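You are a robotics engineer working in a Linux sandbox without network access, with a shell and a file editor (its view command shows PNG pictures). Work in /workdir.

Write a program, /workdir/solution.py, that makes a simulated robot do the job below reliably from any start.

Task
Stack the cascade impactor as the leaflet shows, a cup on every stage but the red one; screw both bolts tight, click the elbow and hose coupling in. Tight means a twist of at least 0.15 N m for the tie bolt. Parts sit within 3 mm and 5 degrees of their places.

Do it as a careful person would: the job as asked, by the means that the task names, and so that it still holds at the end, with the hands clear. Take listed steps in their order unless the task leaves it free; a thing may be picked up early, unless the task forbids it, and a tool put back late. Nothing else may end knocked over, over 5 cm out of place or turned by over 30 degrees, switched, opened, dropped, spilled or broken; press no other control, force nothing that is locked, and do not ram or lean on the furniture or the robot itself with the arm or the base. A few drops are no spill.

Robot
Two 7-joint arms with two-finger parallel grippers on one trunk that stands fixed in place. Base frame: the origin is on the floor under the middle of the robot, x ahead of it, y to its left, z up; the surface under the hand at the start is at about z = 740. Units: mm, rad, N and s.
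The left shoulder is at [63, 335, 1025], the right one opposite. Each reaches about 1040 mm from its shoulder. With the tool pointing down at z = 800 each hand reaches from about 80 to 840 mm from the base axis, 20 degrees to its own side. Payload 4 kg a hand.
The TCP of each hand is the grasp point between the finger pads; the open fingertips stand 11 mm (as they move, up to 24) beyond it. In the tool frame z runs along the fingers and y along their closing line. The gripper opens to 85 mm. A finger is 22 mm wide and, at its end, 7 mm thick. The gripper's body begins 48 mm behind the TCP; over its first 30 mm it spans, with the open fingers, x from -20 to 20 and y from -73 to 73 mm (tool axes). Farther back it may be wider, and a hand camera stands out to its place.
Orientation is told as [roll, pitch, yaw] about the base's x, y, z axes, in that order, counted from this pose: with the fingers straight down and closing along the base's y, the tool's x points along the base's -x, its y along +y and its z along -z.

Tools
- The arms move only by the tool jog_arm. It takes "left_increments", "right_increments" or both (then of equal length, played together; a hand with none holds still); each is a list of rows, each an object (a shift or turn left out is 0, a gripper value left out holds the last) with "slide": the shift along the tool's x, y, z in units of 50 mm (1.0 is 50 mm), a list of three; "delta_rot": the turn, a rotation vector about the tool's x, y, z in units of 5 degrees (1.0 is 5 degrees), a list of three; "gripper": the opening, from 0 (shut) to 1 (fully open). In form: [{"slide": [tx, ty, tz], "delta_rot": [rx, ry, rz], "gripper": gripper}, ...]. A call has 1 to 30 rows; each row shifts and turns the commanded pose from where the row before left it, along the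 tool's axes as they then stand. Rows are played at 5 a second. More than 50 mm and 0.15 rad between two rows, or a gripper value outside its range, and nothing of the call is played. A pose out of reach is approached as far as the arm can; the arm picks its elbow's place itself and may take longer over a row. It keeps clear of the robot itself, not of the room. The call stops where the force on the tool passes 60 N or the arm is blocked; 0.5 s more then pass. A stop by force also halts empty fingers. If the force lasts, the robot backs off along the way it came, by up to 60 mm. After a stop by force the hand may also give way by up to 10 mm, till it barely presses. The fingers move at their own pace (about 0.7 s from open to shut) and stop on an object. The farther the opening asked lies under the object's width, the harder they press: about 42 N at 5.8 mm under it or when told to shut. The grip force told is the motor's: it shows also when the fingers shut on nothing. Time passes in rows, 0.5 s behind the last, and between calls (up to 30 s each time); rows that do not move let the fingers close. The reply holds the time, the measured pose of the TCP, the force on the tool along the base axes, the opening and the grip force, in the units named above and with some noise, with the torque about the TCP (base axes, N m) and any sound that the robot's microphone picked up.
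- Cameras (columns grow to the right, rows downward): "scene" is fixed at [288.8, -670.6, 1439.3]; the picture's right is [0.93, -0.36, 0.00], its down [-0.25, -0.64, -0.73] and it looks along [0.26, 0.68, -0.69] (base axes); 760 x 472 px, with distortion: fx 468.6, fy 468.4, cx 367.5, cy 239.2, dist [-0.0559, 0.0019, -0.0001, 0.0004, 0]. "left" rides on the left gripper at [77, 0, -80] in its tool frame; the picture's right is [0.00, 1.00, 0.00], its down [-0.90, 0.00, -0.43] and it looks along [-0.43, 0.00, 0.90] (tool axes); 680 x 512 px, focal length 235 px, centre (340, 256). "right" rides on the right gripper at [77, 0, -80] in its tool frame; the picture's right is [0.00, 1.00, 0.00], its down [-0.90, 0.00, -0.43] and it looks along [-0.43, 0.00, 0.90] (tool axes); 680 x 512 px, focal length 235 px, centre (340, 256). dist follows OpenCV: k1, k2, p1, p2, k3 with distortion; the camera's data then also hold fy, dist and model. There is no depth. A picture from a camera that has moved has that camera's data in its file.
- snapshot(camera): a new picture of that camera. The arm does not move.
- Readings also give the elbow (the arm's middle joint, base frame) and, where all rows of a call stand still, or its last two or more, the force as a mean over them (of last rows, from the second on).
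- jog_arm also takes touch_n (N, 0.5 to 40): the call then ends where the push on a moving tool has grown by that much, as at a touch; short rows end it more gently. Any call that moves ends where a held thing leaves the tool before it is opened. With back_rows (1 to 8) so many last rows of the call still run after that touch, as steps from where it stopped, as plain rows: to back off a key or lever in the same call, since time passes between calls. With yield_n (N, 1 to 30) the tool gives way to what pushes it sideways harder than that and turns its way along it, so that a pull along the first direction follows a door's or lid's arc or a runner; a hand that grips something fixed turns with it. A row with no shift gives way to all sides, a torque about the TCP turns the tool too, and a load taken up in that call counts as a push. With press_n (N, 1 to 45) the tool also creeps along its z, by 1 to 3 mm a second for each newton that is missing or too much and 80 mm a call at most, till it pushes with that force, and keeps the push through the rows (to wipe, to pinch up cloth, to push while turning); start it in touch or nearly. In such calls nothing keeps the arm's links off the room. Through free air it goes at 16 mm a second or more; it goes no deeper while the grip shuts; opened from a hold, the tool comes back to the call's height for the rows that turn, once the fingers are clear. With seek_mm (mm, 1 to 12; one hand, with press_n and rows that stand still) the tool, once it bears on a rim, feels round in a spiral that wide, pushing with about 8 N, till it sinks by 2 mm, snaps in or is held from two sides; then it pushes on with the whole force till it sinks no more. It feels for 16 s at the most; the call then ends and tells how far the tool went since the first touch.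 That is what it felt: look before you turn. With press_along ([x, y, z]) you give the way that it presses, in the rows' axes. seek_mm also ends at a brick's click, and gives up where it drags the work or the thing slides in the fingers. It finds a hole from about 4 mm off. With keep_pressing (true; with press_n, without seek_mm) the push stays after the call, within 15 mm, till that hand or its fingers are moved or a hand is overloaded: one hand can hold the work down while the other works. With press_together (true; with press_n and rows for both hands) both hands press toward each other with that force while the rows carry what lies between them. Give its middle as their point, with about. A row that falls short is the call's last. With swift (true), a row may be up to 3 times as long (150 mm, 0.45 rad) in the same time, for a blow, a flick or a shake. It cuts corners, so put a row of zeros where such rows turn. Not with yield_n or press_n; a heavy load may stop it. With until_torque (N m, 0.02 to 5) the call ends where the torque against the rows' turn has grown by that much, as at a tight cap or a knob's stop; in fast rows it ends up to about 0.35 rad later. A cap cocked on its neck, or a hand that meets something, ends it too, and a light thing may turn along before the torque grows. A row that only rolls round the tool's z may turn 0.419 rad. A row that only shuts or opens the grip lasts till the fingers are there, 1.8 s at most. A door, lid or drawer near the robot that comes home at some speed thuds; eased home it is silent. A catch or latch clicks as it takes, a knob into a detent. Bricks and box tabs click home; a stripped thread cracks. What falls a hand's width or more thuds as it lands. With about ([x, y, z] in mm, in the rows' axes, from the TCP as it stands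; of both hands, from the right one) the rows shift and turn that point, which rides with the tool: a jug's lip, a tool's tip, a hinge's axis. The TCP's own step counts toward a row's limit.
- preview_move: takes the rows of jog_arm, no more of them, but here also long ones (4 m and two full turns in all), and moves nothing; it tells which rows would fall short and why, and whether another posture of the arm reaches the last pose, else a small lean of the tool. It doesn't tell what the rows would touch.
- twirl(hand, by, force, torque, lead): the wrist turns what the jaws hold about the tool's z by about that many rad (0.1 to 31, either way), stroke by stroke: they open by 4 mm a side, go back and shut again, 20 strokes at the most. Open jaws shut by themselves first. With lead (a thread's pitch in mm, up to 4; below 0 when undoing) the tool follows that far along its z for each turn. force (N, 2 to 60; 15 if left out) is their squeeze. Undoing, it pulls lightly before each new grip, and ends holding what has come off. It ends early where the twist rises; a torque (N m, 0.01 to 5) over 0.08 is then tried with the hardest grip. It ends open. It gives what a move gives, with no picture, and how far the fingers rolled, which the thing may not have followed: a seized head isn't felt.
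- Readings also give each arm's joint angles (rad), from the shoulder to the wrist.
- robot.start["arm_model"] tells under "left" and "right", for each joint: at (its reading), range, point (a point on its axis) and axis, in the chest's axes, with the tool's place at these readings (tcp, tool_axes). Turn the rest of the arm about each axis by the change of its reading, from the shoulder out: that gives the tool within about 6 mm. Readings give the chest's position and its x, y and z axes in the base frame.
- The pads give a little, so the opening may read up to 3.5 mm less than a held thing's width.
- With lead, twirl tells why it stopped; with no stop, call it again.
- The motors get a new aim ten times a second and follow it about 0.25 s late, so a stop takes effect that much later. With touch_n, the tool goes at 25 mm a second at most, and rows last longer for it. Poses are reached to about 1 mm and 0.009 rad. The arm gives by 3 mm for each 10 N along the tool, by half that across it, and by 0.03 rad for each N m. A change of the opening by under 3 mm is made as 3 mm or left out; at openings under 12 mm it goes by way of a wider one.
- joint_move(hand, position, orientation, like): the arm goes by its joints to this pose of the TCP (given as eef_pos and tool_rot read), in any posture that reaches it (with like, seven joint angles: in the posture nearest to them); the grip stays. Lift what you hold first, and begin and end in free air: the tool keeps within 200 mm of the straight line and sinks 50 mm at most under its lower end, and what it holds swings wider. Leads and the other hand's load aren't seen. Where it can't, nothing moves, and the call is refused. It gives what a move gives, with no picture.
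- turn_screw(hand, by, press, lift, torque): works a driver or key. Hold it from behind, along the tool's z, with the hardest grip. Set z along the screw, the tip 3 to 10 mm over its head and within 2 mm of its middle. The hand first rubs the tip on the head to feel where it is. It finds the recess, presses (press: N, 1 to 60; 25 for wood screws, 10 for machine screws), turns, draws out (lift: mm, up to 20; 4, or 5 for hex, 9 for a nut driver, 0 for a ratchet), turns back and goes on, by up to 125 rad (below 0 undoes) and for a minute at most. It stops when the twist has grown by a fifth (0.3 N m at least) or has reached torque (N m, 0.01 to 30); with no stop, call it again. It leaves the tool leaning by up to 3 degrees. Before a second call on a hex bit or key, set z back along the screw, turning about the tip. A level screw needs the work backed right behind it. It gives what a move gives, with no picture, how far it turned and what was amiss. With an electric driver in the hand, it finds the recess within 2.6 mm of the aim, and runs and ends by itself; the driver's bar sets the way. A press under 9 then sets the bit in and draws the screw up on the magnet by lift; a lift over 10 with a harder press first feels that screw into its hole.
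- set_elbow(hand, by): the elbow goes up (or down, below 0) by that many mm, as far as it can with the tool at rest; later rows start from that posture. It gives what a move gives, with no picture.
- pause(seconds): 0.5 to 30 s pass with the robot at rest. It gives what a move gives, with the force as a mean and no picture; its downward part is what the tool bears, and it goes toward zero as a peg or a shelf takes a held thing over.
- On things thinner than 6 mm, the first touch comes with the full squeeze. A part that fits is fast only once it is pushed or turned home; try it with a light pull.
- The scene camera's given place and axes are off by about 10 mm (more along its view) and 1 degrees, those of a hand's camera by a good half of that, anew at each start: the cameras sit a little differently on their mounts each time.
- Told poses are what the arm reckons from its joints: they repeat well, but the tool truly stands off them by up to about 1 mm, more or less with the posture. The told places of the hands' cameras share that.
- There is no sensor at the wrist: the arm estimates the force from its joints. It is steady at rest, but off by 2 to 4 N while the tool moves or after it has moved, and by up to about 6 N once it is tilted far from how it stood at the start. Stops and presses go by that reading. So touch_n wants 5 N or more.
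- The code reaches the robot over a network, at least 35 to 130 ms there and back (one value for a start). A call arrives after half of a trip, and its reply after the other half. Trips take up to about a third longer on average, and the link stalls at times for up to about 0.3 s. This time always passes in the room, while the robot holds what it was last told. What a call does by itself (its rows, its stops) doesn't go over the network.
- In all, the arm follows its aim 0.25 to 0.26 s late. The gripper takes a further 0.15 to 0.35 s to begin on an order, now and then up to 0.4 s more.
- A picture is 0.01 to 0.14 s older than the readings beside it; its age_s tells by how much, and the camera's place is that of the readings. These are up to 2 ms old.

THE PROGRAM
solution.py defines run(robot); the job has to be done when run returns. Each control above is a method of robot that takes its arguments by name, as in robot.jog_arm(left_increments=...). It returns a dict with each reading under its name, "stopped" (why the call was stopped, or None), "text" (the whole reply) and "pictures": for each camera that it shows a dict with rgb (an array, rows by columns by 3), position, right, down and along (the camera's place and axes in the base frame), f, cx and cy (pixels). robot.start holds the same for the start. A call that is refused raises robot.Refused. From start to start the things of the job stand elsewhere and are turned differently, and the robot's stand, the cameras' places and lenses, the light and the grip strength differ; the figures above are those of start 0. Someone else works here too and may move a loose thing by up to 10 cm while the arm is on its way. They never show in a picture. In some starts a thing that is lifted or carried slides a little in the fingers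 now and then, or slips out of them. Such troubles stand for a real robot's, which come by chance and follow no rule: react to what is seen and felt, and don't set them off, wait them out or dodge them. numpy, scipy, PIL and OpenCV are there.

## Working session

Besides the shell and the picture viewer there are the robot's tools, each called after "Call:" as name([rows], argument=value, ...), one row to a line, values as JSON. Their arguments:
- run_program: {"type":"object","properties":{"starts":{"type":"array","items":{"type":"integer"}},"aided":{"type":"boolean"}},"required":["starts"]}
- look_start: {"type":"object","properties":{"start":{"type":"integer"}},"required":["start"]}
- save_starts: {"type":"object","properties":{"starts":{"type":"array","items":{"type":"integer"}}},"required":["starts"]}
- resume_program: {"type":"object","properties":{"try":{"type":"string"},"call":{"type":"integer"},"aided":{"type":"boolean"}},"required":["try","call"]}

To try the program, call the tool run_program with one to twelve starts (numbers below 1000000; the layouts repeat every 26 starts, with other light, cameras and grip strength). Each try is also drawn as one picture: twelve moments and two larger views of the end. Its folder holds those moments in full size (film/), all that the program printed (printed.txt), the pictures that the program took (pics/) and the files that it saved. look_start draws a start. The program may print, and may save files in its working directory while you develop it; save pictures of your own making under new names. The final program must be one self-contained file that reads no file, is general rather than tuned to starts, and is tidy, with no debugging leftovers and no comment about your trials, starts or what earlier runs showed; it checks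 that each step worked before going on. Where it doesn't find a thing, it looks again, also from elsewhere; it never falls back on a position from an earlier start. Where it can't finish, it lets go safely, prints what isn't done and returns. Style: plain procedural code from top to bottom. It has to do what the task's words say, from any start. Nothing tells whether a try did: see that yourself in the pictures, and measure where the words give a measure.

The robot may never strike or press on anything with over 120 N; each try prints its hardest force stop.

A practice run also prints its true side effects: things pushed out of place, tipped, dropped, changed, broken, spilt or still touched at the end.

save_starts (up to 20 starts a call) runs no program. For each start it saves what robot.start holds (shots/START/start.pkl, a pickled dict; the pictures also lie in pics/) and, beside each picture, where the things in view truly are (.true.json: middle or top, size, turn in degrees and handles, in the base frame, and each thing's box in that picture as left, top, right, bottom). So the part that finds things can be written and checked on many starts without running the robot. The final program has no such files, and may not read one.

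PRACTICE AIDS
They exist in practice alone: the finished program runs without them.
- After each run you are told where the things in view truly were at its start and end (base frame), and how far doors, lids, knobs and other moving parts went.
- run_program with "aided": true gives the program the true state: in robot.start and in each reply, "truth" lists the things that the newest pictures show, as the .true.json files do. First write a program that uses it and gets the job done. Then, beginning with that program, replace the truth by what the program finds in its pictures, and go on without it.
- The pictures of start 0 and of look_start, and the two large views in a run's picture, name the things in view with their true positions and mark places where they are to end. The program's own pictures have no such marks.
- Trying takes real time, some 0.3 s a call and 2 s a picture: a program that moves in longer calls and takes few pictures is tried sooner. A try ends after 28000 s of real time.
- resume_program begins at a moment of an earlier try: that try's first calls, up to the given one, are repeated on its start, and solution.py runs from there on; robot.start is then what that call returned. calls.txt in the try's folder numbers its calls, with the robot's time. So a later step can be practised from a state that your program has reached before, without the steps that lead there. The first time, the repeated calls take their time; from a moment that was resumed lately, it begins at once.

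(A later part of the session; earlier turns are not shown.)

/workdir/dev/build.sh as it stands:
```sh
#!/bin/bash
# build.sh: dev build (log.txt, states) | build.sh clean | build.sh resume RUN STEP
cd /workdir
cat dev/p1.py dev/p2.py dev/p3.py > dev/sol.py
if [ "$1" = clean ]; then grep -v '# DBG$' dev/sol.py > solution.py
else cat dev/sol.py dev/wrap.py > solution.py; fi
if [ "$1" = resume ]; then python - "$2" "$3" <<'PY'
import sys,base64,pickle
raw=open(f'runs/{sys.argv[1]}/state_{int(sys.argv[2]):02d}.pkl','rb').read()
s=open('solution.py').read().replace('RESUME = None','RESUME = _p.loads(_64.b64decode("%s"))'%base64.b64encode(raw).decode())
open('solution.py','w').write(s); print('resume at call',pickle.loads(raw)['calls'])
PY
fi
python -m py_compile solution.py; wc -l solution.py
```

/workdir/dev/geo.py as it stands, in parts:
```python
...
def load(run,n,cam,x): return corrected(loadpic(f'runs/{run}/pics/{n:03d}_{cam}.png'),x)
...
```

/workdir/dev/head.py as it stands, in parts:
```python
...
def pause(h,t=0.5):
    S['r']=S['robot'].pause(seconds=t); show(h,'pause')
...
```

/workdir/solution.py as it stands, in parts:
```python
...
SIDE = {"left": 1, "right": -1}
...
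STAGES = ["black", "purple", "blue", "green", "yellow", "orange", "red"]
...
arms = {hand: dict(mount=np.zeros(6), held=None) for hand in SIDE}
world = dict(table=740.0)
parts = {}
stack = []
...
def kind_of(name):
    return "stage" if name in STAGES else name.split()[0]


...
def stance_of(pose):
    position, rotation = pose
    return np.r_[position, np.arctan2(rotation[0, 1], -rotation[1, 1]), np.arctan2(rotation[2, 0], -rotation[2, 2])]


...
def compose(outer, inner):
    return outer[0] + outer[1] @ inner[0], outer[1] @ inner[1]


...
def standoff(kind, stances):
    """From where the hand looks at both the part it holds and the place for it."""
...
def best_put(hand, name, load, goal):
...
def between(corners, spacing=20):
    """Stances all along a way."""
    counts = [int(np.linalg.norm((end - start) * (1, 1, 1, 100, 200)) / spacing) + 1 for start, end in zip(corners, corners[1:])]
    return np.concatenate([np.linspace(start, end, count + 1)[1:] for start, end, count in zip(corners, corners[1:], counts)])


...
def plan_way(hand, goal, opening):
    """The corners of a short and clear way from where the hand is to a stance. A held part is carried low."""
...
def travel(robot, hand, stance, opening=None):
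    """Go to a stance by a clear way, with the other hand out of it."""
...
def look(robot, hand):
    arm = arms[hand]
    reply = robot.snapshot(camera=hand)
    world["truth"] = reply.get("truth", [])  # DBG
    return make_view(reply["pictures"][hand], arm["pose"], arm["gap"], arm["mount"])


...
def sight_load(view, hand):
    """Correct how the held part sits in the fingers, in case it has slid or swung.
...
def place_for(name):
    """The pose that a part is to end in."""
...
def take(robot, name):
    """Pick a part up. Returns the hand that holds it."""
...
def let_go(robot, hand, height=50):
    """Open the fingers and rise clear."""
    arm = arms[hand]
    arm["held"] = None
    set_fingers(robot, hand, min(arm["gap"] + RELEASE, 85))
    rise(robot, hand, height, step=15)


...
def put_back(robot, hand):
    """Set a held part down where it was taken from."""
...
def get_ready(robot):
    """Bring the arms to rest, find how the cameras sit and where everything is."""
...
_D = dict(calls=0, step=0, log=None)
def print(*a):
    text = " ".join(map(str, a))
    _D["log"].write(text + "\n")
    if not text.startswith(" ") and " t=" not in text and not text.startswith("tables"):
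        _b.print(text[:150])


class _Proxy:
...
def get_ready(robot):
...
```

Call:
run_program(starts=[16,17,18,20,21,23,24,25,59], aided=true)

```text
start 16: the program ran to its end; ended at 1084 s after 348 calls; force stops 0; side effects: none; picture: runs/028_start16/film.png
truly, at the start (base frame, mm): black filter stage middle [466.0, 154.0, 753.0], turned 148.0 degrees; collection cup middle [482.0, 50.0, 746.0], turned -96.0 degrees; purple jet stage middle [557.0, 22.0, 753.0], turned 101.0 degrees; collection cup middle [447.0, -92.0, 746.0], turned -74.0 degrees; blue jet stage middle [526.0, -83.0, 753.0], turned 144.0 degrees; collection cup middle [453.0, -382.0, 746.0], turned 130.0 degrees; green jet stage middle [505.0, -244.0, 753.0], turned 1.0 degrees; collection cup middle [515.0, -158.0, 746.0], turned -3.0 degrees; yellow jet stage middle [797.0, 249.0, 753.0], turned -61.0 degrees; collection cup middle [800.0, -112.0, 746.0], turned -84.0 degrees; orange jet stage middle [509.0, 247.0, 753.0], turned 150.0 degrees; collection cup middle [629.0, -312.0, 746.0], turned 67.0 degrees; red jet stage middle [643.0, 269.0, 753.0], turned 30.0 degrees; inlet cone middle [683.0, 80.0, 769.0], turned -80.0 degrees; tie bolt middle [729.0, -282.0, 838.0], turned -84.0 degrees; tie bolt middle [735.0, -342.0, 838.0], turned -84.0 degrees
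truly, at the end (base frame, mm): black filter stage middle [650.0, -120.0, 782.0], turned -167.0 degrees; purple jet stage middle [650.0, -119.0, 802.0], turned 132.0 degrees; blue jet stage middle [650.0, -119.0, 821.0], turned 114.0 degrees; green jet stage middle [650.0, -119.0, 840.0], turned 1.0 degrees; yellow jet stage middle [650.0, -119.0, 859.0], turned -105.0 degrees; orange jet stage middle [650.0, -119.0, 878.0], turned 34.0 degrees; red jet stage middle [650.0, -120.0, 897.0], turned -59.0 degrees; inlet cone middle [649.0, -120.0, 932.0], turned -90.0 degrees; tie bolt middle [650.0, -74.0, 855.0], turned -92.0 degrees; tie bolt middle [650.0, -166.0, 855.0], turned -60.0 degrees; throat elbow middle [638.0, -120.0, 984.0], turned -90.0 degrees; hose coupling middle [613.0, -184.0, 777.0], turned 52.0 degrees; impactor base middle [650.0, -120.0, 758.0], turned -90.0 degrees
orange slipped out of the fingers; trying again
The impactor is assembled.
clock 1084.0 real 1984 cpu 56

start 17: the program ran to its end; ended at 1080 s after 349 calls; force stops 0; side effects: none; picture: runs/028_start17/film.png
truly, at the start (base frame, mm): black filter stage middle [539.0, 232.0, 753.0], turned -20.0 degrees; collection cup middle [604.0, -270.0, 746.0], turned -70.0 degrees; purple jet stage middle [505.0, -133.0, 753.0], turned -67.0 degrees; collection cup middle [590.0, -133.0, 746.0], turned -163.0 degrees; blue jet stage middle [789.0, 291.0, 753.0], turned 97.0 degrees; collection cup middle [613.0, -369.0, 746.0], turned 19.0 degrees; green jet stage middle [665.0, 252.0, 753.0], turned 39.0 degrees; collection cup middle [642.0, -496.0, 746.0], turned 32.0 degrees; yellow jet stage middle [558.0, -16.0, 753.0], turned -25.0 degrees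; collection cup middle [776.0, -477.0, 746.0], turned -61.0 degrees; orange jet stage middle [560.0, 341.0, 753.0], turned -123.0 degrees; collection cup middle [538.0, -367.0, 746.0], turned -33.0 degrees; red jet stage middle [606.0, 117.0, 753.0], turned 168.0 degrees; inlet cone middle [708.0, 112.0, 769.0], turned 92.0 degrees; tie bolt middle [746.0, -209.0, 838.0], turned -105.0 degrees; tie bolt middle [730.0, -267.0, 838.0], turned -105.0 degrees
truly, at the end (base frame, mm): black filter stage middle [701.0, -71.0, 782.0], turned -141.0 degrees; purple jet stage middle [701.0, -71.0, 802.0], turned -53.0 degrees; blue jet stage middle [701.0, -71.0, 821.0], turned 67.0 degrees; green jet stage middle [701.0, -71.0, 840.0], turned 68.0 degrees; yellow jet stage middle [701.0, -71.0, 859.0], turned -26.0 degrees; orange jet stage middle [700.0, -70.0, 878.0], turned 132.0 degrees; collection cup middle [700.0, -71.0, 892.0], turned -63.0 degrees; red jet stage middle [700.0, -70.0, 897.0], turned 168.0 degrees; inlet cone middle [700.0, -70.0, 932.0], turned 90.0 degrees; tie bolt middle [700.0, -24.0, 855.0], turned -105.0 degrees; tie bolt middle [700.0, -116.0, 855.0], turned -75.0 degrees; throat elbow middle [688.0, -70.0, 984.0], turned -90.0 degrees; hose coupling middle [663.0, -134.0, 777.0], turned 69.0 degrees; parts holder middle [723.0, -291.0, 762.0], turned -105.0 degrees
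The impactor is assembled.
clock 1080.2 real 1999 cpu 54

start 18: the program ran to its end; ended at 1064 s after 342 calls; force stops 0; side effects: none; picture: runs/028_start18/film.png
truly, at the start (base frame, mm): black filter stage middle [542.0, 166.0, 753.0], turned 66.0 degrees; collection cup middle [595.0, -37.0, 746.0], turned -127.0 degrees; purple jet stage middle [575.0, -125.0, 753.0], turned -171.0 degrees; collection cup middle [572.0, 53.0, 746.0], turned 78.0 degrees; blue jet stage middle [543.0, 317.0, 753.0], turned 144.0 degrees; collection cup middle [843.0, -250.0, 746.0], turned -134.0 degrees; green jet stage middle [558.0, -253.0, 753.0], turned 85.0 degrees; collection cup middle [551.0, -321.0, 746.0], turned 168.0 degrees; yellow jet stage middle [830.0, -141.0, 753.0], turned -18.0 degrees; collection cup middle [663.0, -227.0, 746.0], turned 76.0 degrees; orange jet stage middle [656.0, 221.0, 753.0], turned 13.0 degrees; collection cup middle [519.0, -462.0, 746.0], turned 154.0 degrees; red jet stage middle [734.0, 104.0, 753.0], turned 9.0 degrees; inlet cone middle [769.0, 235.0, 769.0], turned -115.0 degrees; tie bolt middle [740.0, -230.0, 838.0], turned -85.0 degrees; tie bolt middle [745.0, -290.0, 838.0], turned -85.0 degrees
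truly, at the end (base frame, mm): black filter stage middle [700.0, -69.0, 782.0], turned -39.0 degrees; purple jet stage middle [700.0, -69.0, 802.0], turned -171.0 degrees; blue jet stage middle [700.0, -68.0, 821.0], turned 39.0 degrees; green jet stage middle [700.0, -68.0, 840.0], turned 55.0 degrees; yellow jet stage middle [700.0, -69.0, 859.0], turned -3.0 degrees; orange jet stage middle [700.0, -70.0, 878.0], turned 44.0 degrees; red jet stage middle [700.0, -70.0, 897.0], turned -21.0 degrees; inlet cone middle [700.0, -70.0, 932.0], turned -90.0 degrees; tie bolt middle [700.0, -24.0, 855.0], turned -105.0 degrees; tie bolt middle [700.0, -116.0, 855.0], turned -60.0 degrees; throat elbow middle [688.0, -70.0, 984.0], turned -90.0 degrees; hose coupling middle [663.0, -133.0, 777.0], turned -83.0 degrees
The impactor is assembled.
clock 1063.6 real 1985 cpu 53

start 20: the program ran to its end; ended at 1067 s after 341 calls; force stops 0; side effects: none; picture: runs/028_start20/film.png
truly, at the start (base frame, mm): black filter stage middle [496.0, 64.0, 753.0], turned -144.0 degrees; collection cup middle [444.0, -62.0, 746.0], turned -36.0 degrees; purple jet stage middle [531.0, -44.0, 753.0], turned -161.0 degrees; collection cup middle [538.0, -401.0, 746.0], turned 145.0 degrees; blue jet stage middle [769.0, 276.0, 753.0], turned 147.0 degrees; collection cup middle [574.0, -265.0, 746.0], turned -9.0 degrees; green jet stage middle [782.0, 123.0, 753.0], turned -74.0 degrees; collection cup middle [494.0, -223.0, 746.0], turned -15.0 degrees; yellow jet stage middle [621.0, 328.0, 753.0], turned -52.0 degrees; collection cup middle [460.0, -340.0, 746.0], turned -36.0 degrees; orange jet stage middle [593.0, 102.0, 753.0], turned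 121.0 degrees; collection cup middle [719.0, -469.0, 746.0], turned 107.0 degrees; red jet stage middle [651.0, 195.0, 753.0], turned 73.0 degrees; inlet cone middle [752.0, 4.0, 769.0], turned -93.0 degrees; tie bolt middle [712.0, -198.0, 838.0], turned -91.0 degrees; tie bolt middle [711.0, -258.0, 838.0], turned -91.0 degrees
truly, at the end (base frame, mm): black filter stage middle [650.0, -70.0, 782.0], turned -114.0 degrees; purple jet stage middle [650.0, -71.0, 802.0], turned -146.0 degrees; blue jet stage middle [650.0, -71.0, 821.0], turned 132.0 degrees; green jet stage middle [650.0, -71.0, 840.0], turned -59.0 degrees; yellow jet stage middle [651.0, -71.0, 859.0], turned -126.0 degrees; orange jet stage middle [650.0, -71.0, 878.0], turned 107.0 degrees; red jet stage middle [650.0, -70.0, 897.0], turned 14.0 degrees; inlet cone middle [649.0, -70.0, 932.0], turned -90.0 degrees; tie bolt middle [650.0, -24.0, 855.0], turned -105.0 degrees; tie bolt middle [650.0, -116.0, 855.0], turned -74.0 degrees; throat elbow middle [638.0, -70.0, 984.0], turned -90.0 degrees; hose coupling middle [613.0, -134.0, 777.0], turned 73.0 degrees; parts holder middle [710.0, -283.0, 762.0], turned -91.0 degrees
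The impactor is assembled.
clock 1066.9 real 2195 cpu 52

start 21: the program ran to its end; ended at 1099 s after 345 calls; force stops 0; side effects: none; picture: runs/028_start21/film.png
truly, at the start (base frame, mm): black filter stage middle [608.0, 313.0, 753.0], turned -177.0 degrees; collection cup middle [823.0, -211.0, 746.0], turned -1.0 degrees; purple jet stage middle [515.0, 200.0, 753.0], turned 146.0 degrees; collection cup middle [773.0, -459.0, 746.0], turned 37.0 degrees; blue jet stage middle [768.0, 339.0, 753.0], turned 47.0 degrees; collection cup middle [476.0, -264.0, 746.0], turned 19.0 degrees; green jet stage middle [552.0, -141.0, 753.0], turned 21.0 degrees; collection cup middle [585.0, -407.0, 746.0], turned 96.0 degrees; yellow jet stage middle [505.0, 306.0, 753.0], turned -91.0 degrees; collection cup middle [594.0, -316.0, 746.0], turned -125.0 degrees; orange jet stage middle [538.0, 66.0, 753.0], turned -120.0 degrees; collection cup middle [833.0, -2.0, 746.0], turned 30.0 degrees; red jet stage middle [589.0, 439.0, 753.0], turned 127.0 degrees; inlet cone middle [740.0, 173.0, 769.0], turned 93.0 degrees; tie bolt middle [687.0, -197.0, 838.0], turned -90.0 degrees; tie bolt middle [686.0, -257.0, 838.0], turned -90.0 degrees
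truly, at the end (base frame, mm): black filter stage middle [700.0, -21.0, 782.0], turned 78.0 degrees; purple jet stage middle [701.0, -21.0, 802.0], turned 72.0 degrees; blue jet stage middle [701.0, -21.0, 821.0], turned 19.0 degrees; green jet stage middle [702.0, -21.0, 840.0], turned 66.0 degrees; yellow jet stage middle [701.0, -20.0, 859.0], turned 163.0 degrees; orange jet stage middle [701.0, -20.0, 878.0], turned -136.0 degrees; red jet stage middle [700.0, -21.0, 897.0], turned 22.0 degrees; inlet cone middle [699.0, -20.0, 932.0], turned 90.0 degrees; tie bolt middle [700.0, 26.0, 855.0], turned -105.0 degrees; tie bolt middle [700.0, -66.0, 855.0], turned -75.0 degrees; throat elbow middle [688.0, -20.0, 984.0], turned -90.0 degrees; hose coupling middle [663.0, -84.0, 777.0], turned -126.0 degrees; parts holder middle [686.0, -282.0, 762.0], turned -90.0 degrees
The impactor is assembled.
clock 1098.8 real 2081 cpu 57

start 23: the program ran to its end; ended at 1192 s after 391 calls; force stops 0; side effects: none; picture: runs/028_start23/film.png
truly, at the start (base frame, mm): black filter stage middle [763.0, 396.0, 753.0], turned 128.0 degrees; collection cup middle [590.0, -101.0, 746.0], turned 106.0 degrees; purple jet stage middle [761.0, 89.0, 753.0], turned -92.0 degrees; collection cup middle [476.0, 142.0, 746.0], turned -114.0 degrees; blue jet stage middle [624.0, 480.0, 753.0], turned 66.0 degrees; collection cup middle [816.0, -256.0, 746.0], turned 145.0 degrees; green jet stage middle [525.0, 62.0, 753.0], turned 143.0 degrees; collection cup middle [449.0, -105.0, 746.0], turned 91.0 degrees; yellow jet stage middle [654.0, 248.0, 753.0], turned 124.0 degrees; collection cup middle [476.0, -356.0, 746.0], turned -65.0 degrees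; orange jet stage middle [489.0, 456.0, 753.0], turned -175.0 degrees; collection cup middle [556.0, -24.0, 746.0], turned -6.0 degrees; red jet stage middle [542.0, 352.0, 753.0], turned -73.0 degrees; inlet cone middle [760.0, 242.0, 769.0], turned 114.0 degrees; tie bolt middle [691.0, -62.0, 838.0], turned -82.0 degrees; tie bolt middle [700.0, -121.0, 838.0], turned -82.0 degrees
truly, at the end (base frame, mm): black filter stage middle [651.0, 80.0, 782.0], turned 50.0 degrees; purple jet stage middle [651.0, 79.0, 802.0], turned -154.0 degrees; blue jet stage middle [652.0, 79.0, 821.0], turned 5.0 degrees; green jet stage middle [652.0, 79.0, 840.0], turned 156.0 degrees; yellow jet stage middle [651.0, 79.0, 859.0], turned 123.0 degrees; orange jet stage middle [651.0, 80.0, 878.0], turned 139.0 degrees; red jet stage middle [650.0, 80.0, 897.0], turned -99.0 degrees; inlet cone middle [650.0, 80.0, 932.0], turned 90.0 degrees; tie bolt middle [650.0, 126.0, 855.0], turned -75.0 degrees; tie bolt middle [650.0, 34.0, 855.0], turned -75.0 degrees; throat elbow middle [638.0, 80.0, 984.0], turned -90.0 degrees; hose coupling middle [613.0, 16.0, 777.0], turned -91.0 degrees; basket tube middle [650.0, -450.0, 787.0], turned -90.0 degrees; top plate middle [520.0, -540.0, 753.0], turned -78.0 degrees; basket tube middle [650.0, -510.0, 787.0], turned -90.0 degrees; basket tube middle [710.0, -450.0, 787.0], turned -90.0 degrees
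purple slipped out of the fingers; trying again
cup 1 slipped out of the fingers; trying again
red slipped out of the fingers; trying again
The impactor is assembled.
clock 1192.3 real 2534 cpu 61

start 24: the program ran to its end; ended at 1101 s after 350 calls; force stops 0; side effects: none; picture: runs/028_start24/film.png
truly, at the start (base frame, mm): black filter stage middle [554.0, 341.0, 753.0], turned -103.0 degrees; collection cup middle [555.0, -120.0, 746.0], turned 0.0 degrees; purple jet stage middle [849.0, 269.0, 753.0], turned 131.0 degrees; collection cup middle [478.0, 10.0, 746.0], turned 27.0 degrees; blue jet stage middle [585.0, 455.0, 753.0], turned -75.0 degrees; collection cup middle [807.0, -248.0, 746.0], turned -91.0 degrees; green jet stage middle [542.0, 84.0, 753.0], turned -173.0 degrees; collection cup middle [450.0, 86.0, 746.0], turned -58.0 degrees; yellow jet stage middle [697.0, 444.0, 753.0], turned 42.0 degrees; collection cup middle [769.0, 61.0, 746.0], turned -168.0 degrees; orange jet stage middle [459.0, 359.0, 753.0], turned 85.0 degrees; collection cup middle [557.0, -213.0, 746.0], turned 152.0 degrees; red jet stage middle [773.0, 175.0, 753.0], turned 26.0 degrees; inlet cone middle [619.0, 210.0, 769.0], turned -155.0 degrees; tie bolt middle [702.0, -134.0, 838.0], turned -98.0 degrees; tie bolt middle [694.0, -193.0, 838.0], turned -98.0 degrees
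truly, at the end (base frame, mm): black filter stage middle [651.0, 29.0, 782.0], turned -178.0 degrees; purple jet stage middle [652.0, 29.0, 802.0], turned 71.0 degrees; blue jet stage middle [652.0, 29.0, 821.0], turned -120.0 degrees; green jet stage middle [651.0, 29.0, 840.0], turned 141.0 degrees; yellow jet stage middle [652.0, 29.0, 859.0], turned -3.0 degrees; orange jet stage middle [651.0, 29.0, 878.0], turned 145.0 degrees; red jet stage middle [650.0, 30.0, 897.0], turned 11.0 degrees; inlet cone middle [650.0, 30.0, 932.0], turned -90.0 degrees; tie bolt middle [651.0, 76.0, 855.0], turned -105.0 degrees; tie bolt middle [650.0, -16.0, 855.0], turned -75.0 degrees; throat elbow middle [639.0, 30.0, 984.0], turned -90.0 degrees; hose coupling middle [613.0, -34.0, 777.0], turned 84.0 degrees; parts holder middle [691.0, -218.0, 762.0], turned -98.0 degrees; basket tube middle [650.0, -500.0, 787.0], turned -90.0 degrees; top plate middle [520.0, -590.0, 753.0], turned -78.0 degrees
The impactor is assembled.
clock 1101.4 real 2173 cpu 54

start 25: the program ran to its end; ended at 1201 s after 408 calls; force stops 0; side effects: none; picture: runs/028_start25/film.png
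truly, at the start (base frame, mm): black filter stage middle [493.0, -18.0, 753.0], turned -110.0 degrees; collection cup middle [557.0, -287.0, 746.0], turned -114.0 degrees; purple jet stage middle [808.0, 16.0, 753.0], turned -168.0 degrees; collection cup middle [477.0, -362.0, 746.0], turned -7.0 degrees; blue jet stage middle [704.0, 182.0, 753.0], turned 30.0 degrees; collection cup middle [471.0, -264.0, 746.0], turned 71.0 degrees; green jet stage middle [523.0, 258.0, 753.0], turned 122.0 degrees; collection cup middle [548.0, 141.0, 746.0], turned 51.0 degrees; yellow jet stage middle [709.0, 366.0, 753.0], turned -1.0 degrees; collection cup middle [490.0, -148.0, 746.0], turned -146.0 degrees; orange jet stage middle [617.0, 463.0, 753.0], turned 124.0 degrees; collection cup middle [815.0, -129.0, 746.0], turned -77.0 degrees; red jet stage middle [439.0, 139.0, 753.0], turned -87.0 degrees; inlet cone middle [832.0, 259.0, 769.0], turned 90.0 degrees; tie bolt middle [686.0, -162.0, 838.0], turned -78.0 degrees; tie bolt middle [699.0, -221.0, 838.0], turned -78.0 degrees
truly, at the end (base frame, mm): black filter stage middle [651.0, 30.0, 782.0], turned -64.0 degrees; purple jet stage middle [651.0, 29.0, 802.0], turned 143.0 degrees; blue jet stage middle [651.0, 28.0, 821.0], turned 29.0 degrees; green jet stage middle [651.0, 29.0, 840.0], turned 107.0 degrees; yellow jet stage middle [650.0, 29.0, 859.0], turned -31.0 degrees; orange jet stage middle [650.0, 29.0, 878.0], turned 79.0 degrees; red jet stage middle [650.0, 30.0, 897.0], turned -11.0 degrees; inlet cone middle [650.0, 30.0, 932.0], turned 90.0 degrees; tie bolt middle [650.0, 76.0, 855.0], turned -105.0 degrees; tie bolt middle [650.0, -16.0, 855.0], turned -60.0 degrees; throat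 elbow middle [639.0, 30.0, 984.0], turned -90.0 degrees; hose coupling middle [613.0, -34.0, 777.0], turned 109.0 degrees; basket tube middle [650.0, -500.0, 787.0], turned -90.0 degrees; parts holder middle [704.0, -245.0, 762.0], turned -78.0 degrees; top plate middle [520.0, -590.0, 753.0], turned -78.0 degrees
cup 1 slipped out of the fingers; trying again
cup 3 slipped out of the fingers; trying again
cup 3 slipped out of the fingers; trying again
cup 5 slipped out of the fingers; trying again
cone does not sit in its place; trying again
The impactor is assembled.
clock 1200.5 real 2267 cpu 63

start 59: the program ran to its end; ended at 1092 s after 356 calls; force stops 0; side effects: none; picture: runs/028_start59/film.png
truly, at the start (base frame, mm): black filter stage middle [483.0, 258.0, 753.0], turned -24.0 degrees; collection cup middle [598.0, -156.0, 746.0], turned 90.0 degrees; purple jet stage middle [674.0, 159.0, 753.0], turned -60.0 degrees; collection cup middle [624.0, -336.0, 746.0], turned 141.0 degrees; blue jet stage middle [626.0, 339.0, 753.0], turned -92.0 degrees; collection cup middle [660.0, -207.0, 746.0], turned 93.0 degrees; green jet stage middle [516.0, 51.0, 753.0], turned -10.0 degrees; collection cup middle [577.0, -471.0, 746.0], turned -169.0 degrees; yellow jet stage middle [520.0, 161.0, 753.0], turned 72.0 degrees; collection cup middle [751.0, -73.0, 746.0], turned -164.0 degrees; orange jet stage middle [504.0, 413.0, 753.0], turned 8.0 degrees; collection cup middle [489.0, -138.0, 746.0], turned -40.0 degrees; red jet stage middle [597.0, 251.0, 753.0], turned -172.0 degrees; inlet cone middle [768.0, 130.0, 769.0], turned -91.0 degrees; tie bolt middle [743.0, -176.0, 838.0], turned -94.0 degrees; tie bolt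 middle [739.0, -236.0, 838.0], turned -94.0 degrees
truly, at the end (base frame, mm): black filter stage middle [651.0, -20.0, 782.0], turned -8.0 degrees; purple jet stage middle [651.0, -20.0, 802.0], turned -84.0 degrees; blue jet stage middle [651.0, -19.0, 821.0], turned -152.0 degrees; green jet stage middle [651.0, -19.0, 840.0], turned -26.0 degrees; yellow jet stage middle [651.0, -20.0, 859.0], turned 57.0 degrees; orange jet stage middle [651.0, -20.0, 878.0], turned -109.0 degrees; red jet stage middle [650.0, -20.0, 897.0], turned 142.0 degrees; inlet cone middle [650.0, -20.0, 932.0], turned -90.0 degrees; tie bolt middle [650.0, 26.0, 855.0], turned -105.0 degrees; tie bolt middle [650.0, -66.0, 855.0], turned -75.0 degrees; hose coupling middle [613.0, -84.0, 777.0], turned -128.0 degrees
orange did not go into its place; trying again
The impactor is assembled.
clock 1092.5 real 2123 cpu 54
```

View /workdir/runs/028_start59/film.png

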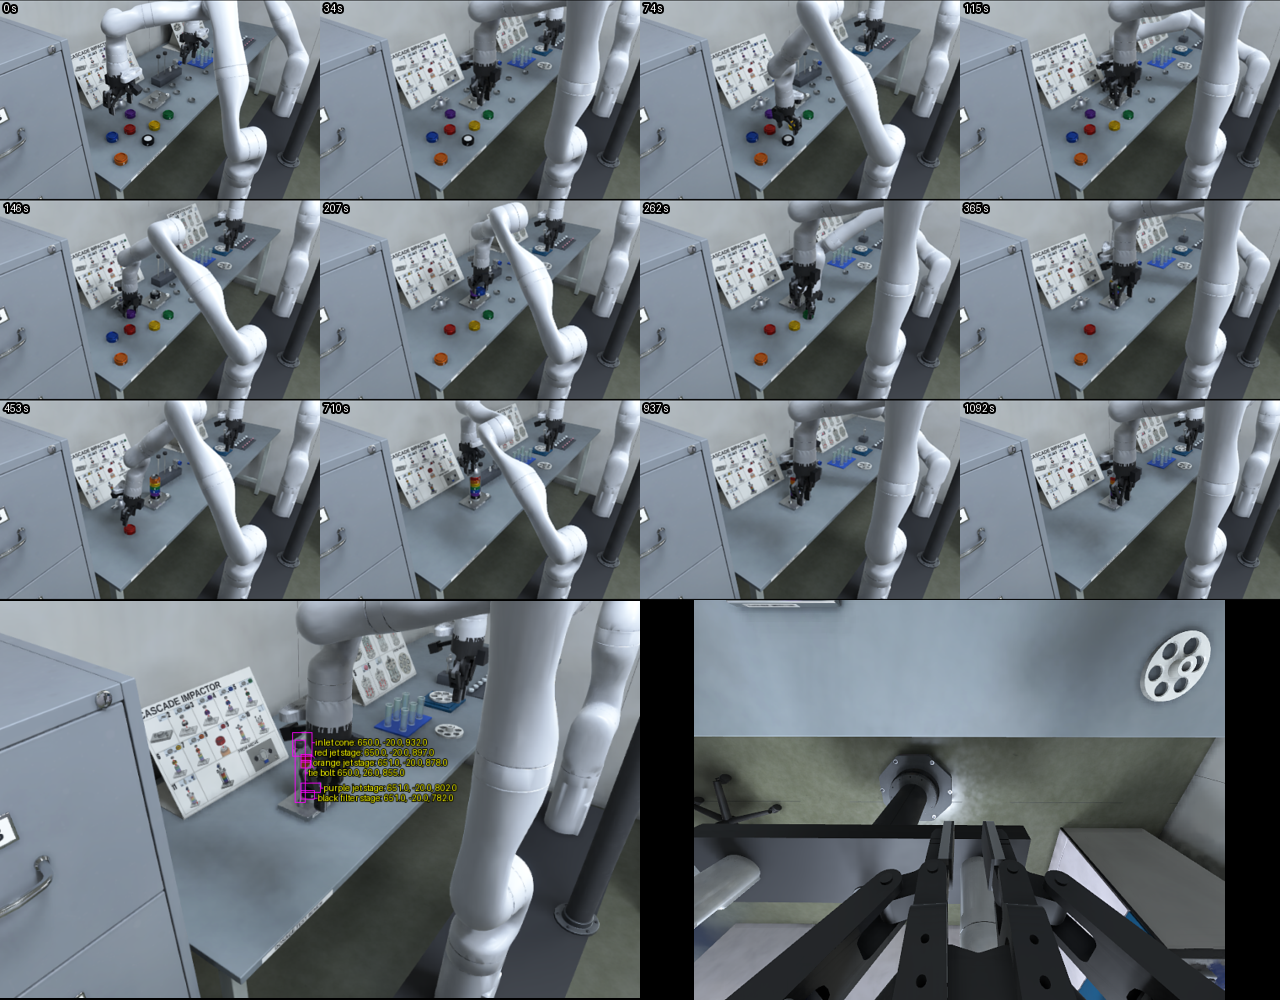

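```bash
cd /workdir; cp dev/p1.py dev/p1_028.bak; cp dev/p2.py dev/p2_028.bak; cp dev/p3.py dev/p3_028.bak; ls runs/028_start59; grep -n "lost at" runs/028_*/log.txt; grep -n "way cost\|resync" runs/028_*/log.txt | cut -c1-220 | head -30
```

```text
calls.txt
film
film.png
log.txt
pics
printed.txt
solution.py
state_01.pkl
state_02.pkl
state_03.pkl
state_04.pkl
state_05.pkl
state_06.pkl
state_07.pkl
state_08.pkl
state_09.pkl
state_10.pkl
state_11.pkl
state_12.pkl
state_13.pkl
state_14.pkl
state_15.pkl
state_16.pkl
state_17.pkl
state_18.pkl
state_19.pkl
state_20.pkl
runs/028_start16/log.txt:257:    lost at [ 12. -57.  33.] 49.5
runs/028_start23/log.txt:86:    lost at [-51.   7.  94.] 49.2
runs/028_start23/log.txt:262:    lost at [ 11. 166.  33.] 31.2
runs/028_start23/log.txt:350:    lost at [ -36. -146.   33.] 49.2
runs/028_start25/log.txt:106:    lost at [-0.  0. 31.] 30.8
runs/028_start25/log.txt:161:    lost at [-0. -0. 30.] 30.8
runs/028_start25/log.txt:174:    lost at [ 48. -75. 112.] 31.7
runs/028_start25/log.txt:278:    lost at [ 61. 268.  33.] 31.2
```

```bash
cd /workdir; grep -n -A22 "step 19 elbow" runs/028_start59/log.txt | cut -c1-200 | grep -v "err \[" ; grep -h "slipped out\|SLIP" runs/0[12]*/log.txt | cut -c1-60 | awk '{print $1,$2,$3}' | sed 's/cup [0-9]/cup/; s/SLIP c[0-9]*/SLIP/' | sort | uniq -c; grep -c "" /dev/null; for f in runs/0{17,18,19,20,21,28}*/log.txt; do echo -n "$(echo $f | cut -d/ -f2):$(grep -c 'slipped out' $f)/$(grep -c '    gap ' $f) "; done; grep -h -B1 "left the tool" runs/028_start2[35]/log.txt | cut -c1-200 | head
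```

```text
435: == step 19 elbow call 314 real 1843 cpu 51
436-elbow t=1002.5 right cost 1.3 at [ 729. -346.  846.] [-4. 15.]
437-    [316] pic right gap 
438-    sight elbow r=0.61 moved [ 0.  -0.3  0. ] yaw -0.8 
441-    end [ 0.1  0.1 -0.5] [-0.2  0.6  1.7]
442-    gap 27.9 q [-0.06  0.86 -0.09  1.24  0.12  0.79 -0.14]
444-  put cost 0.5 at [ 648.  -21. 1021.] [-0. 15.]
445-    [322] pic right gap 
446-    load steady* r=0.59 n=138 [-0.   0.2  0. ] [ 0.  -0.   0.2] 
447-    load slid r=0.68 n=138 [-1.   0.1  0.2] [0.  0.9 0.3] 
452-    end [-0.2  0.2  2. ] [ 1.4 -1.1  7.3]
453-    [326] jog_arm  ['heard: snap']
454-    press [0.7 0.1 0.6] [ 0.1 -2.2 21.8]
455-    pull 0.1 [ 3.8 -1.  -3.5]
456-    rest [ 0.7 -0.2  0.8] [ 2.6 -0.7  0. ]
     28 SLIP stage
      1 black slipped out
      3 blue slipped out
      1 bolt 2 slipped
     12 cup slipped
      1 orange slipped out
      2 purple slipped out
      1 red slipped out
      1 take: black slipped
      1 take: orange slipped
      1 take: red slipped
      1 yellow slipped out
0
017*:/ 018*:/ 019_start1:0/11 019_start12:3/22 019_start13:2/20 019_start19:2/20 019_start2:1/19 019_start22:1/19 019_start3:0/18 019_start4:0/18 020_start12:0/1 020_start13:0/1 020_start2:0/3 020_start4:0/1 021_start31:0/18 021_start32:0/18 021_start33:1/2 021_start34:0/18 021_start35:0/19 021_start36:1/19 021_start37:0/18 021_start40:3/21 021_start41:0/18 028_start16:1/19 028_start17:0/18 028_start18:0/18 028_start20:0/18 028_start21:0/18 028_start23:3/21 028_start24:0/18 028_start25:4/23 028_start59:0/18   put cost 0.7 at [648.  81. 814.] [-31.  15.]
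    [67] jog_arm stopped in row 5 (left hand): the held thing left the tool; the commanded pose is now the measured one 
--
  put cost 0.7 at [649.  78. 895.] [30. 15.]
    [187] jog_arm stopped in row 10 (right hand): the held thing left the tool; the commanded pose is now the measured one 
--
  put cost 0.8 at [653.  80. 908.] [-30.   5.]
    [255] jog_arm stopped in row 8 (left hand): the held thing left the tool; the commanded pose is now the measured one 
--
  put cost 0.4 at [649.  29. 838.] [30.  5.]grep: runs/017*/log.txt: No such file or directory
grep: runs/017*/log.txt: No such file or directory
grep: runs/018*/log.txt: No such file or directory
grep: runs/018*/log.txt: No such file or directory
```

```bash
cd /workdir; cat > dev/racktest.py <<'EOF'

def run(robot):
    np.set_printoptions(suppress=True, legacy="1.25", linewidth=200)
    _D.update(log=open("log.txt", "w", buffering=1), t0=_t.time())
    try:
        _slips(_Proxy(robot))
    except Exception:
        print(_tb.format_exc()); _b.print(_tb.format_exc()[-500:])


def _slips(robot):
    get_ready(robot)
    real = dict(parts)
    for name in STAGES:
        parts[f"stage ghost {name}"] = parts[name]
        parts[name] = place_for(name); stack.append(name)
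    cone_real, cone_goal = parts["cone"], place_for("cone")
    names, cycles = ["bolt 1", "bolt 2", "elbow", "coupling", "cone"], {}
    for name in names * 12:
        if name not in parts or _t.time() - _D["t0"] > 1500: continue
        kind = kind_of(name)
        if name != "cone":
            if "cone" in parts: parts["cone ghost"] = parts["cone"]
            parts["cone"] = cone_goal
        hand = None
        try:
            cycles[kind] = cycles.get(kind, 0) + 1
            hand = take(robot, name)
            arm = arms[hand]
            stance = best_put(hand, name, arm["load"], place_for(name))[1]
            way = between([stance_of(arm["aim"])] + plan_way(hand, standoff(kind, stance[None])[0], 0), 34)
            travel(robot, hand, standoff(kind, stance[None])[0])
            sight_load(look(robot, hand), hand)
            put_back(robot, hand)
        except RuntimeError as e:
            hand = next(h for h in SIDE if not arms[h]["parked"])
            arm = arms[hand]
            at = compose(arm["pose"], arm["load"])[0] - parts[name][0]
            calls = _D["calls"]
            state = dict(arms=arms, world={k: v for k, v in world.items() if k not in ("reply", "truth")}, parts=parts, stack=stack, step=0, calls=calls)
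            _p.dump(state, open(f"slip_{calls}.pkl", "wb"))
            if arm["held"]:
                print("HELD", name, e); 
                try: put_back(robot, hand); continue
                except RuntimeError: pass
            look(robot, hand)
            let_go(robot, hand, 60)
            robot.pause(seconds=1)
            look(robot, hand)
            seen = {str(t["centre"]): t for t in world["truth"] + robot.snapshot(camera="scene")["truth"] if kind in t["name"]}
            print(f"SLIP call {calls} {name}: {str(e)[:30]} at {at.round()} ->", [((np.array(t["centre"]) - parts[name][0]).round(), t["tilt"], t["yaw"]) for t in seen.values()])
            parts[f"{kind} ghost {name}"] = parts.pop(name)
        if name != "cone":
            parts.pop("cone")
            if "cone ghost" in parts: parts["cone"] = parts.pop("cone ghost")
    print("cycles", cycles)
EOF
dev/build.sh; cat dev/racktest.py >> solution.py; python -m py_compile solution.py; python - <<'EOF'
import json,glob
t=json.load(open(glob.glob('/workdir/shots/100/pics/*scene.true.json')[0]))
print(str(t)[:1500])
EOF
```

```text
1397 solution.py
{'time_s': 0.0, 'things': [{'name': 'black filter stage', 'centre': [601.0, 404.0, 753.0], 'size': [56.0, 56.0, 25.0], 'yaw': 41.0, 'tilt': 0, 'foot_top_z': [740.0, 765.0], 'box': [326, 135, 344, 151]}, {'name': 'collection cup', 'centre': [458.0, -254.0, 746.0], 'size': [38.0, 38.0, 13.0], 'yaw': 162.0, 'tilt': 0, 'foot_top_z': [740.0, 753.0], 'box': [370, 330, 389, 349]}, {'name': 'purple jet stage', 'centre': [674.0, 177.0, 753.0], 'size': [56.0, 56.0, 25.0], 'yaw': -153.0, 'tilt': 0, 'foot_top_z': [740.0, 765.0], 'box': [378, 173, 399, 192]}, {'name': 'collection cup', 'centre': [578.0, -117.0, 746.0], 'size': [38.0, 38.0, 13.0], 'yaw': -131.0, 'tilt':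 0, 'foot_top_z': [740.0, 753.0], 'box': [395, 264, 412, 280]}, {'name': 'blue jet stage', 'centre': [481.0, 392.0, 753.0], 'size': [56.0, 56.0, 25.0], 'yaw': -13.0, 'tilt': 0, 'foot_top_z': [740.0, 765.0], 'box': [301, 147, 309, 161]}, {'name': 'collection cup', 'centre': [503.0, -415.0, 746.0], 'size': [38.0, 38.0, 13.0], 'yaw': -1.0, 'tilt': 0, 'foot_top_z': [740.0, 753.0], 'box': [426, 392, 448, 415]}, {'name': 'green jet stage', 'centre': [471.0, -49.0, 753.0], 'size': [56.0, 56.0, 25.0], 'yaw': 145.0, 'tilt': 0, 'foot_top_z': [740.0, 765.0], 'box': [337, 253, 361, 276]}, {'name': 'collection cup', 'centre': [439.0, -158.0, 746.0], 'size': [38.0, 38.0, 13.0], 'yaw': -170.0, 'tilt': 0, 'foot_top_z': [740.0, 753.0], 'box': [344, 297, 362, 315]}, {'name': 'yellow jet stage', 'centre': [478.0, 104.0, 753.0], 'size': [56.0, 
```

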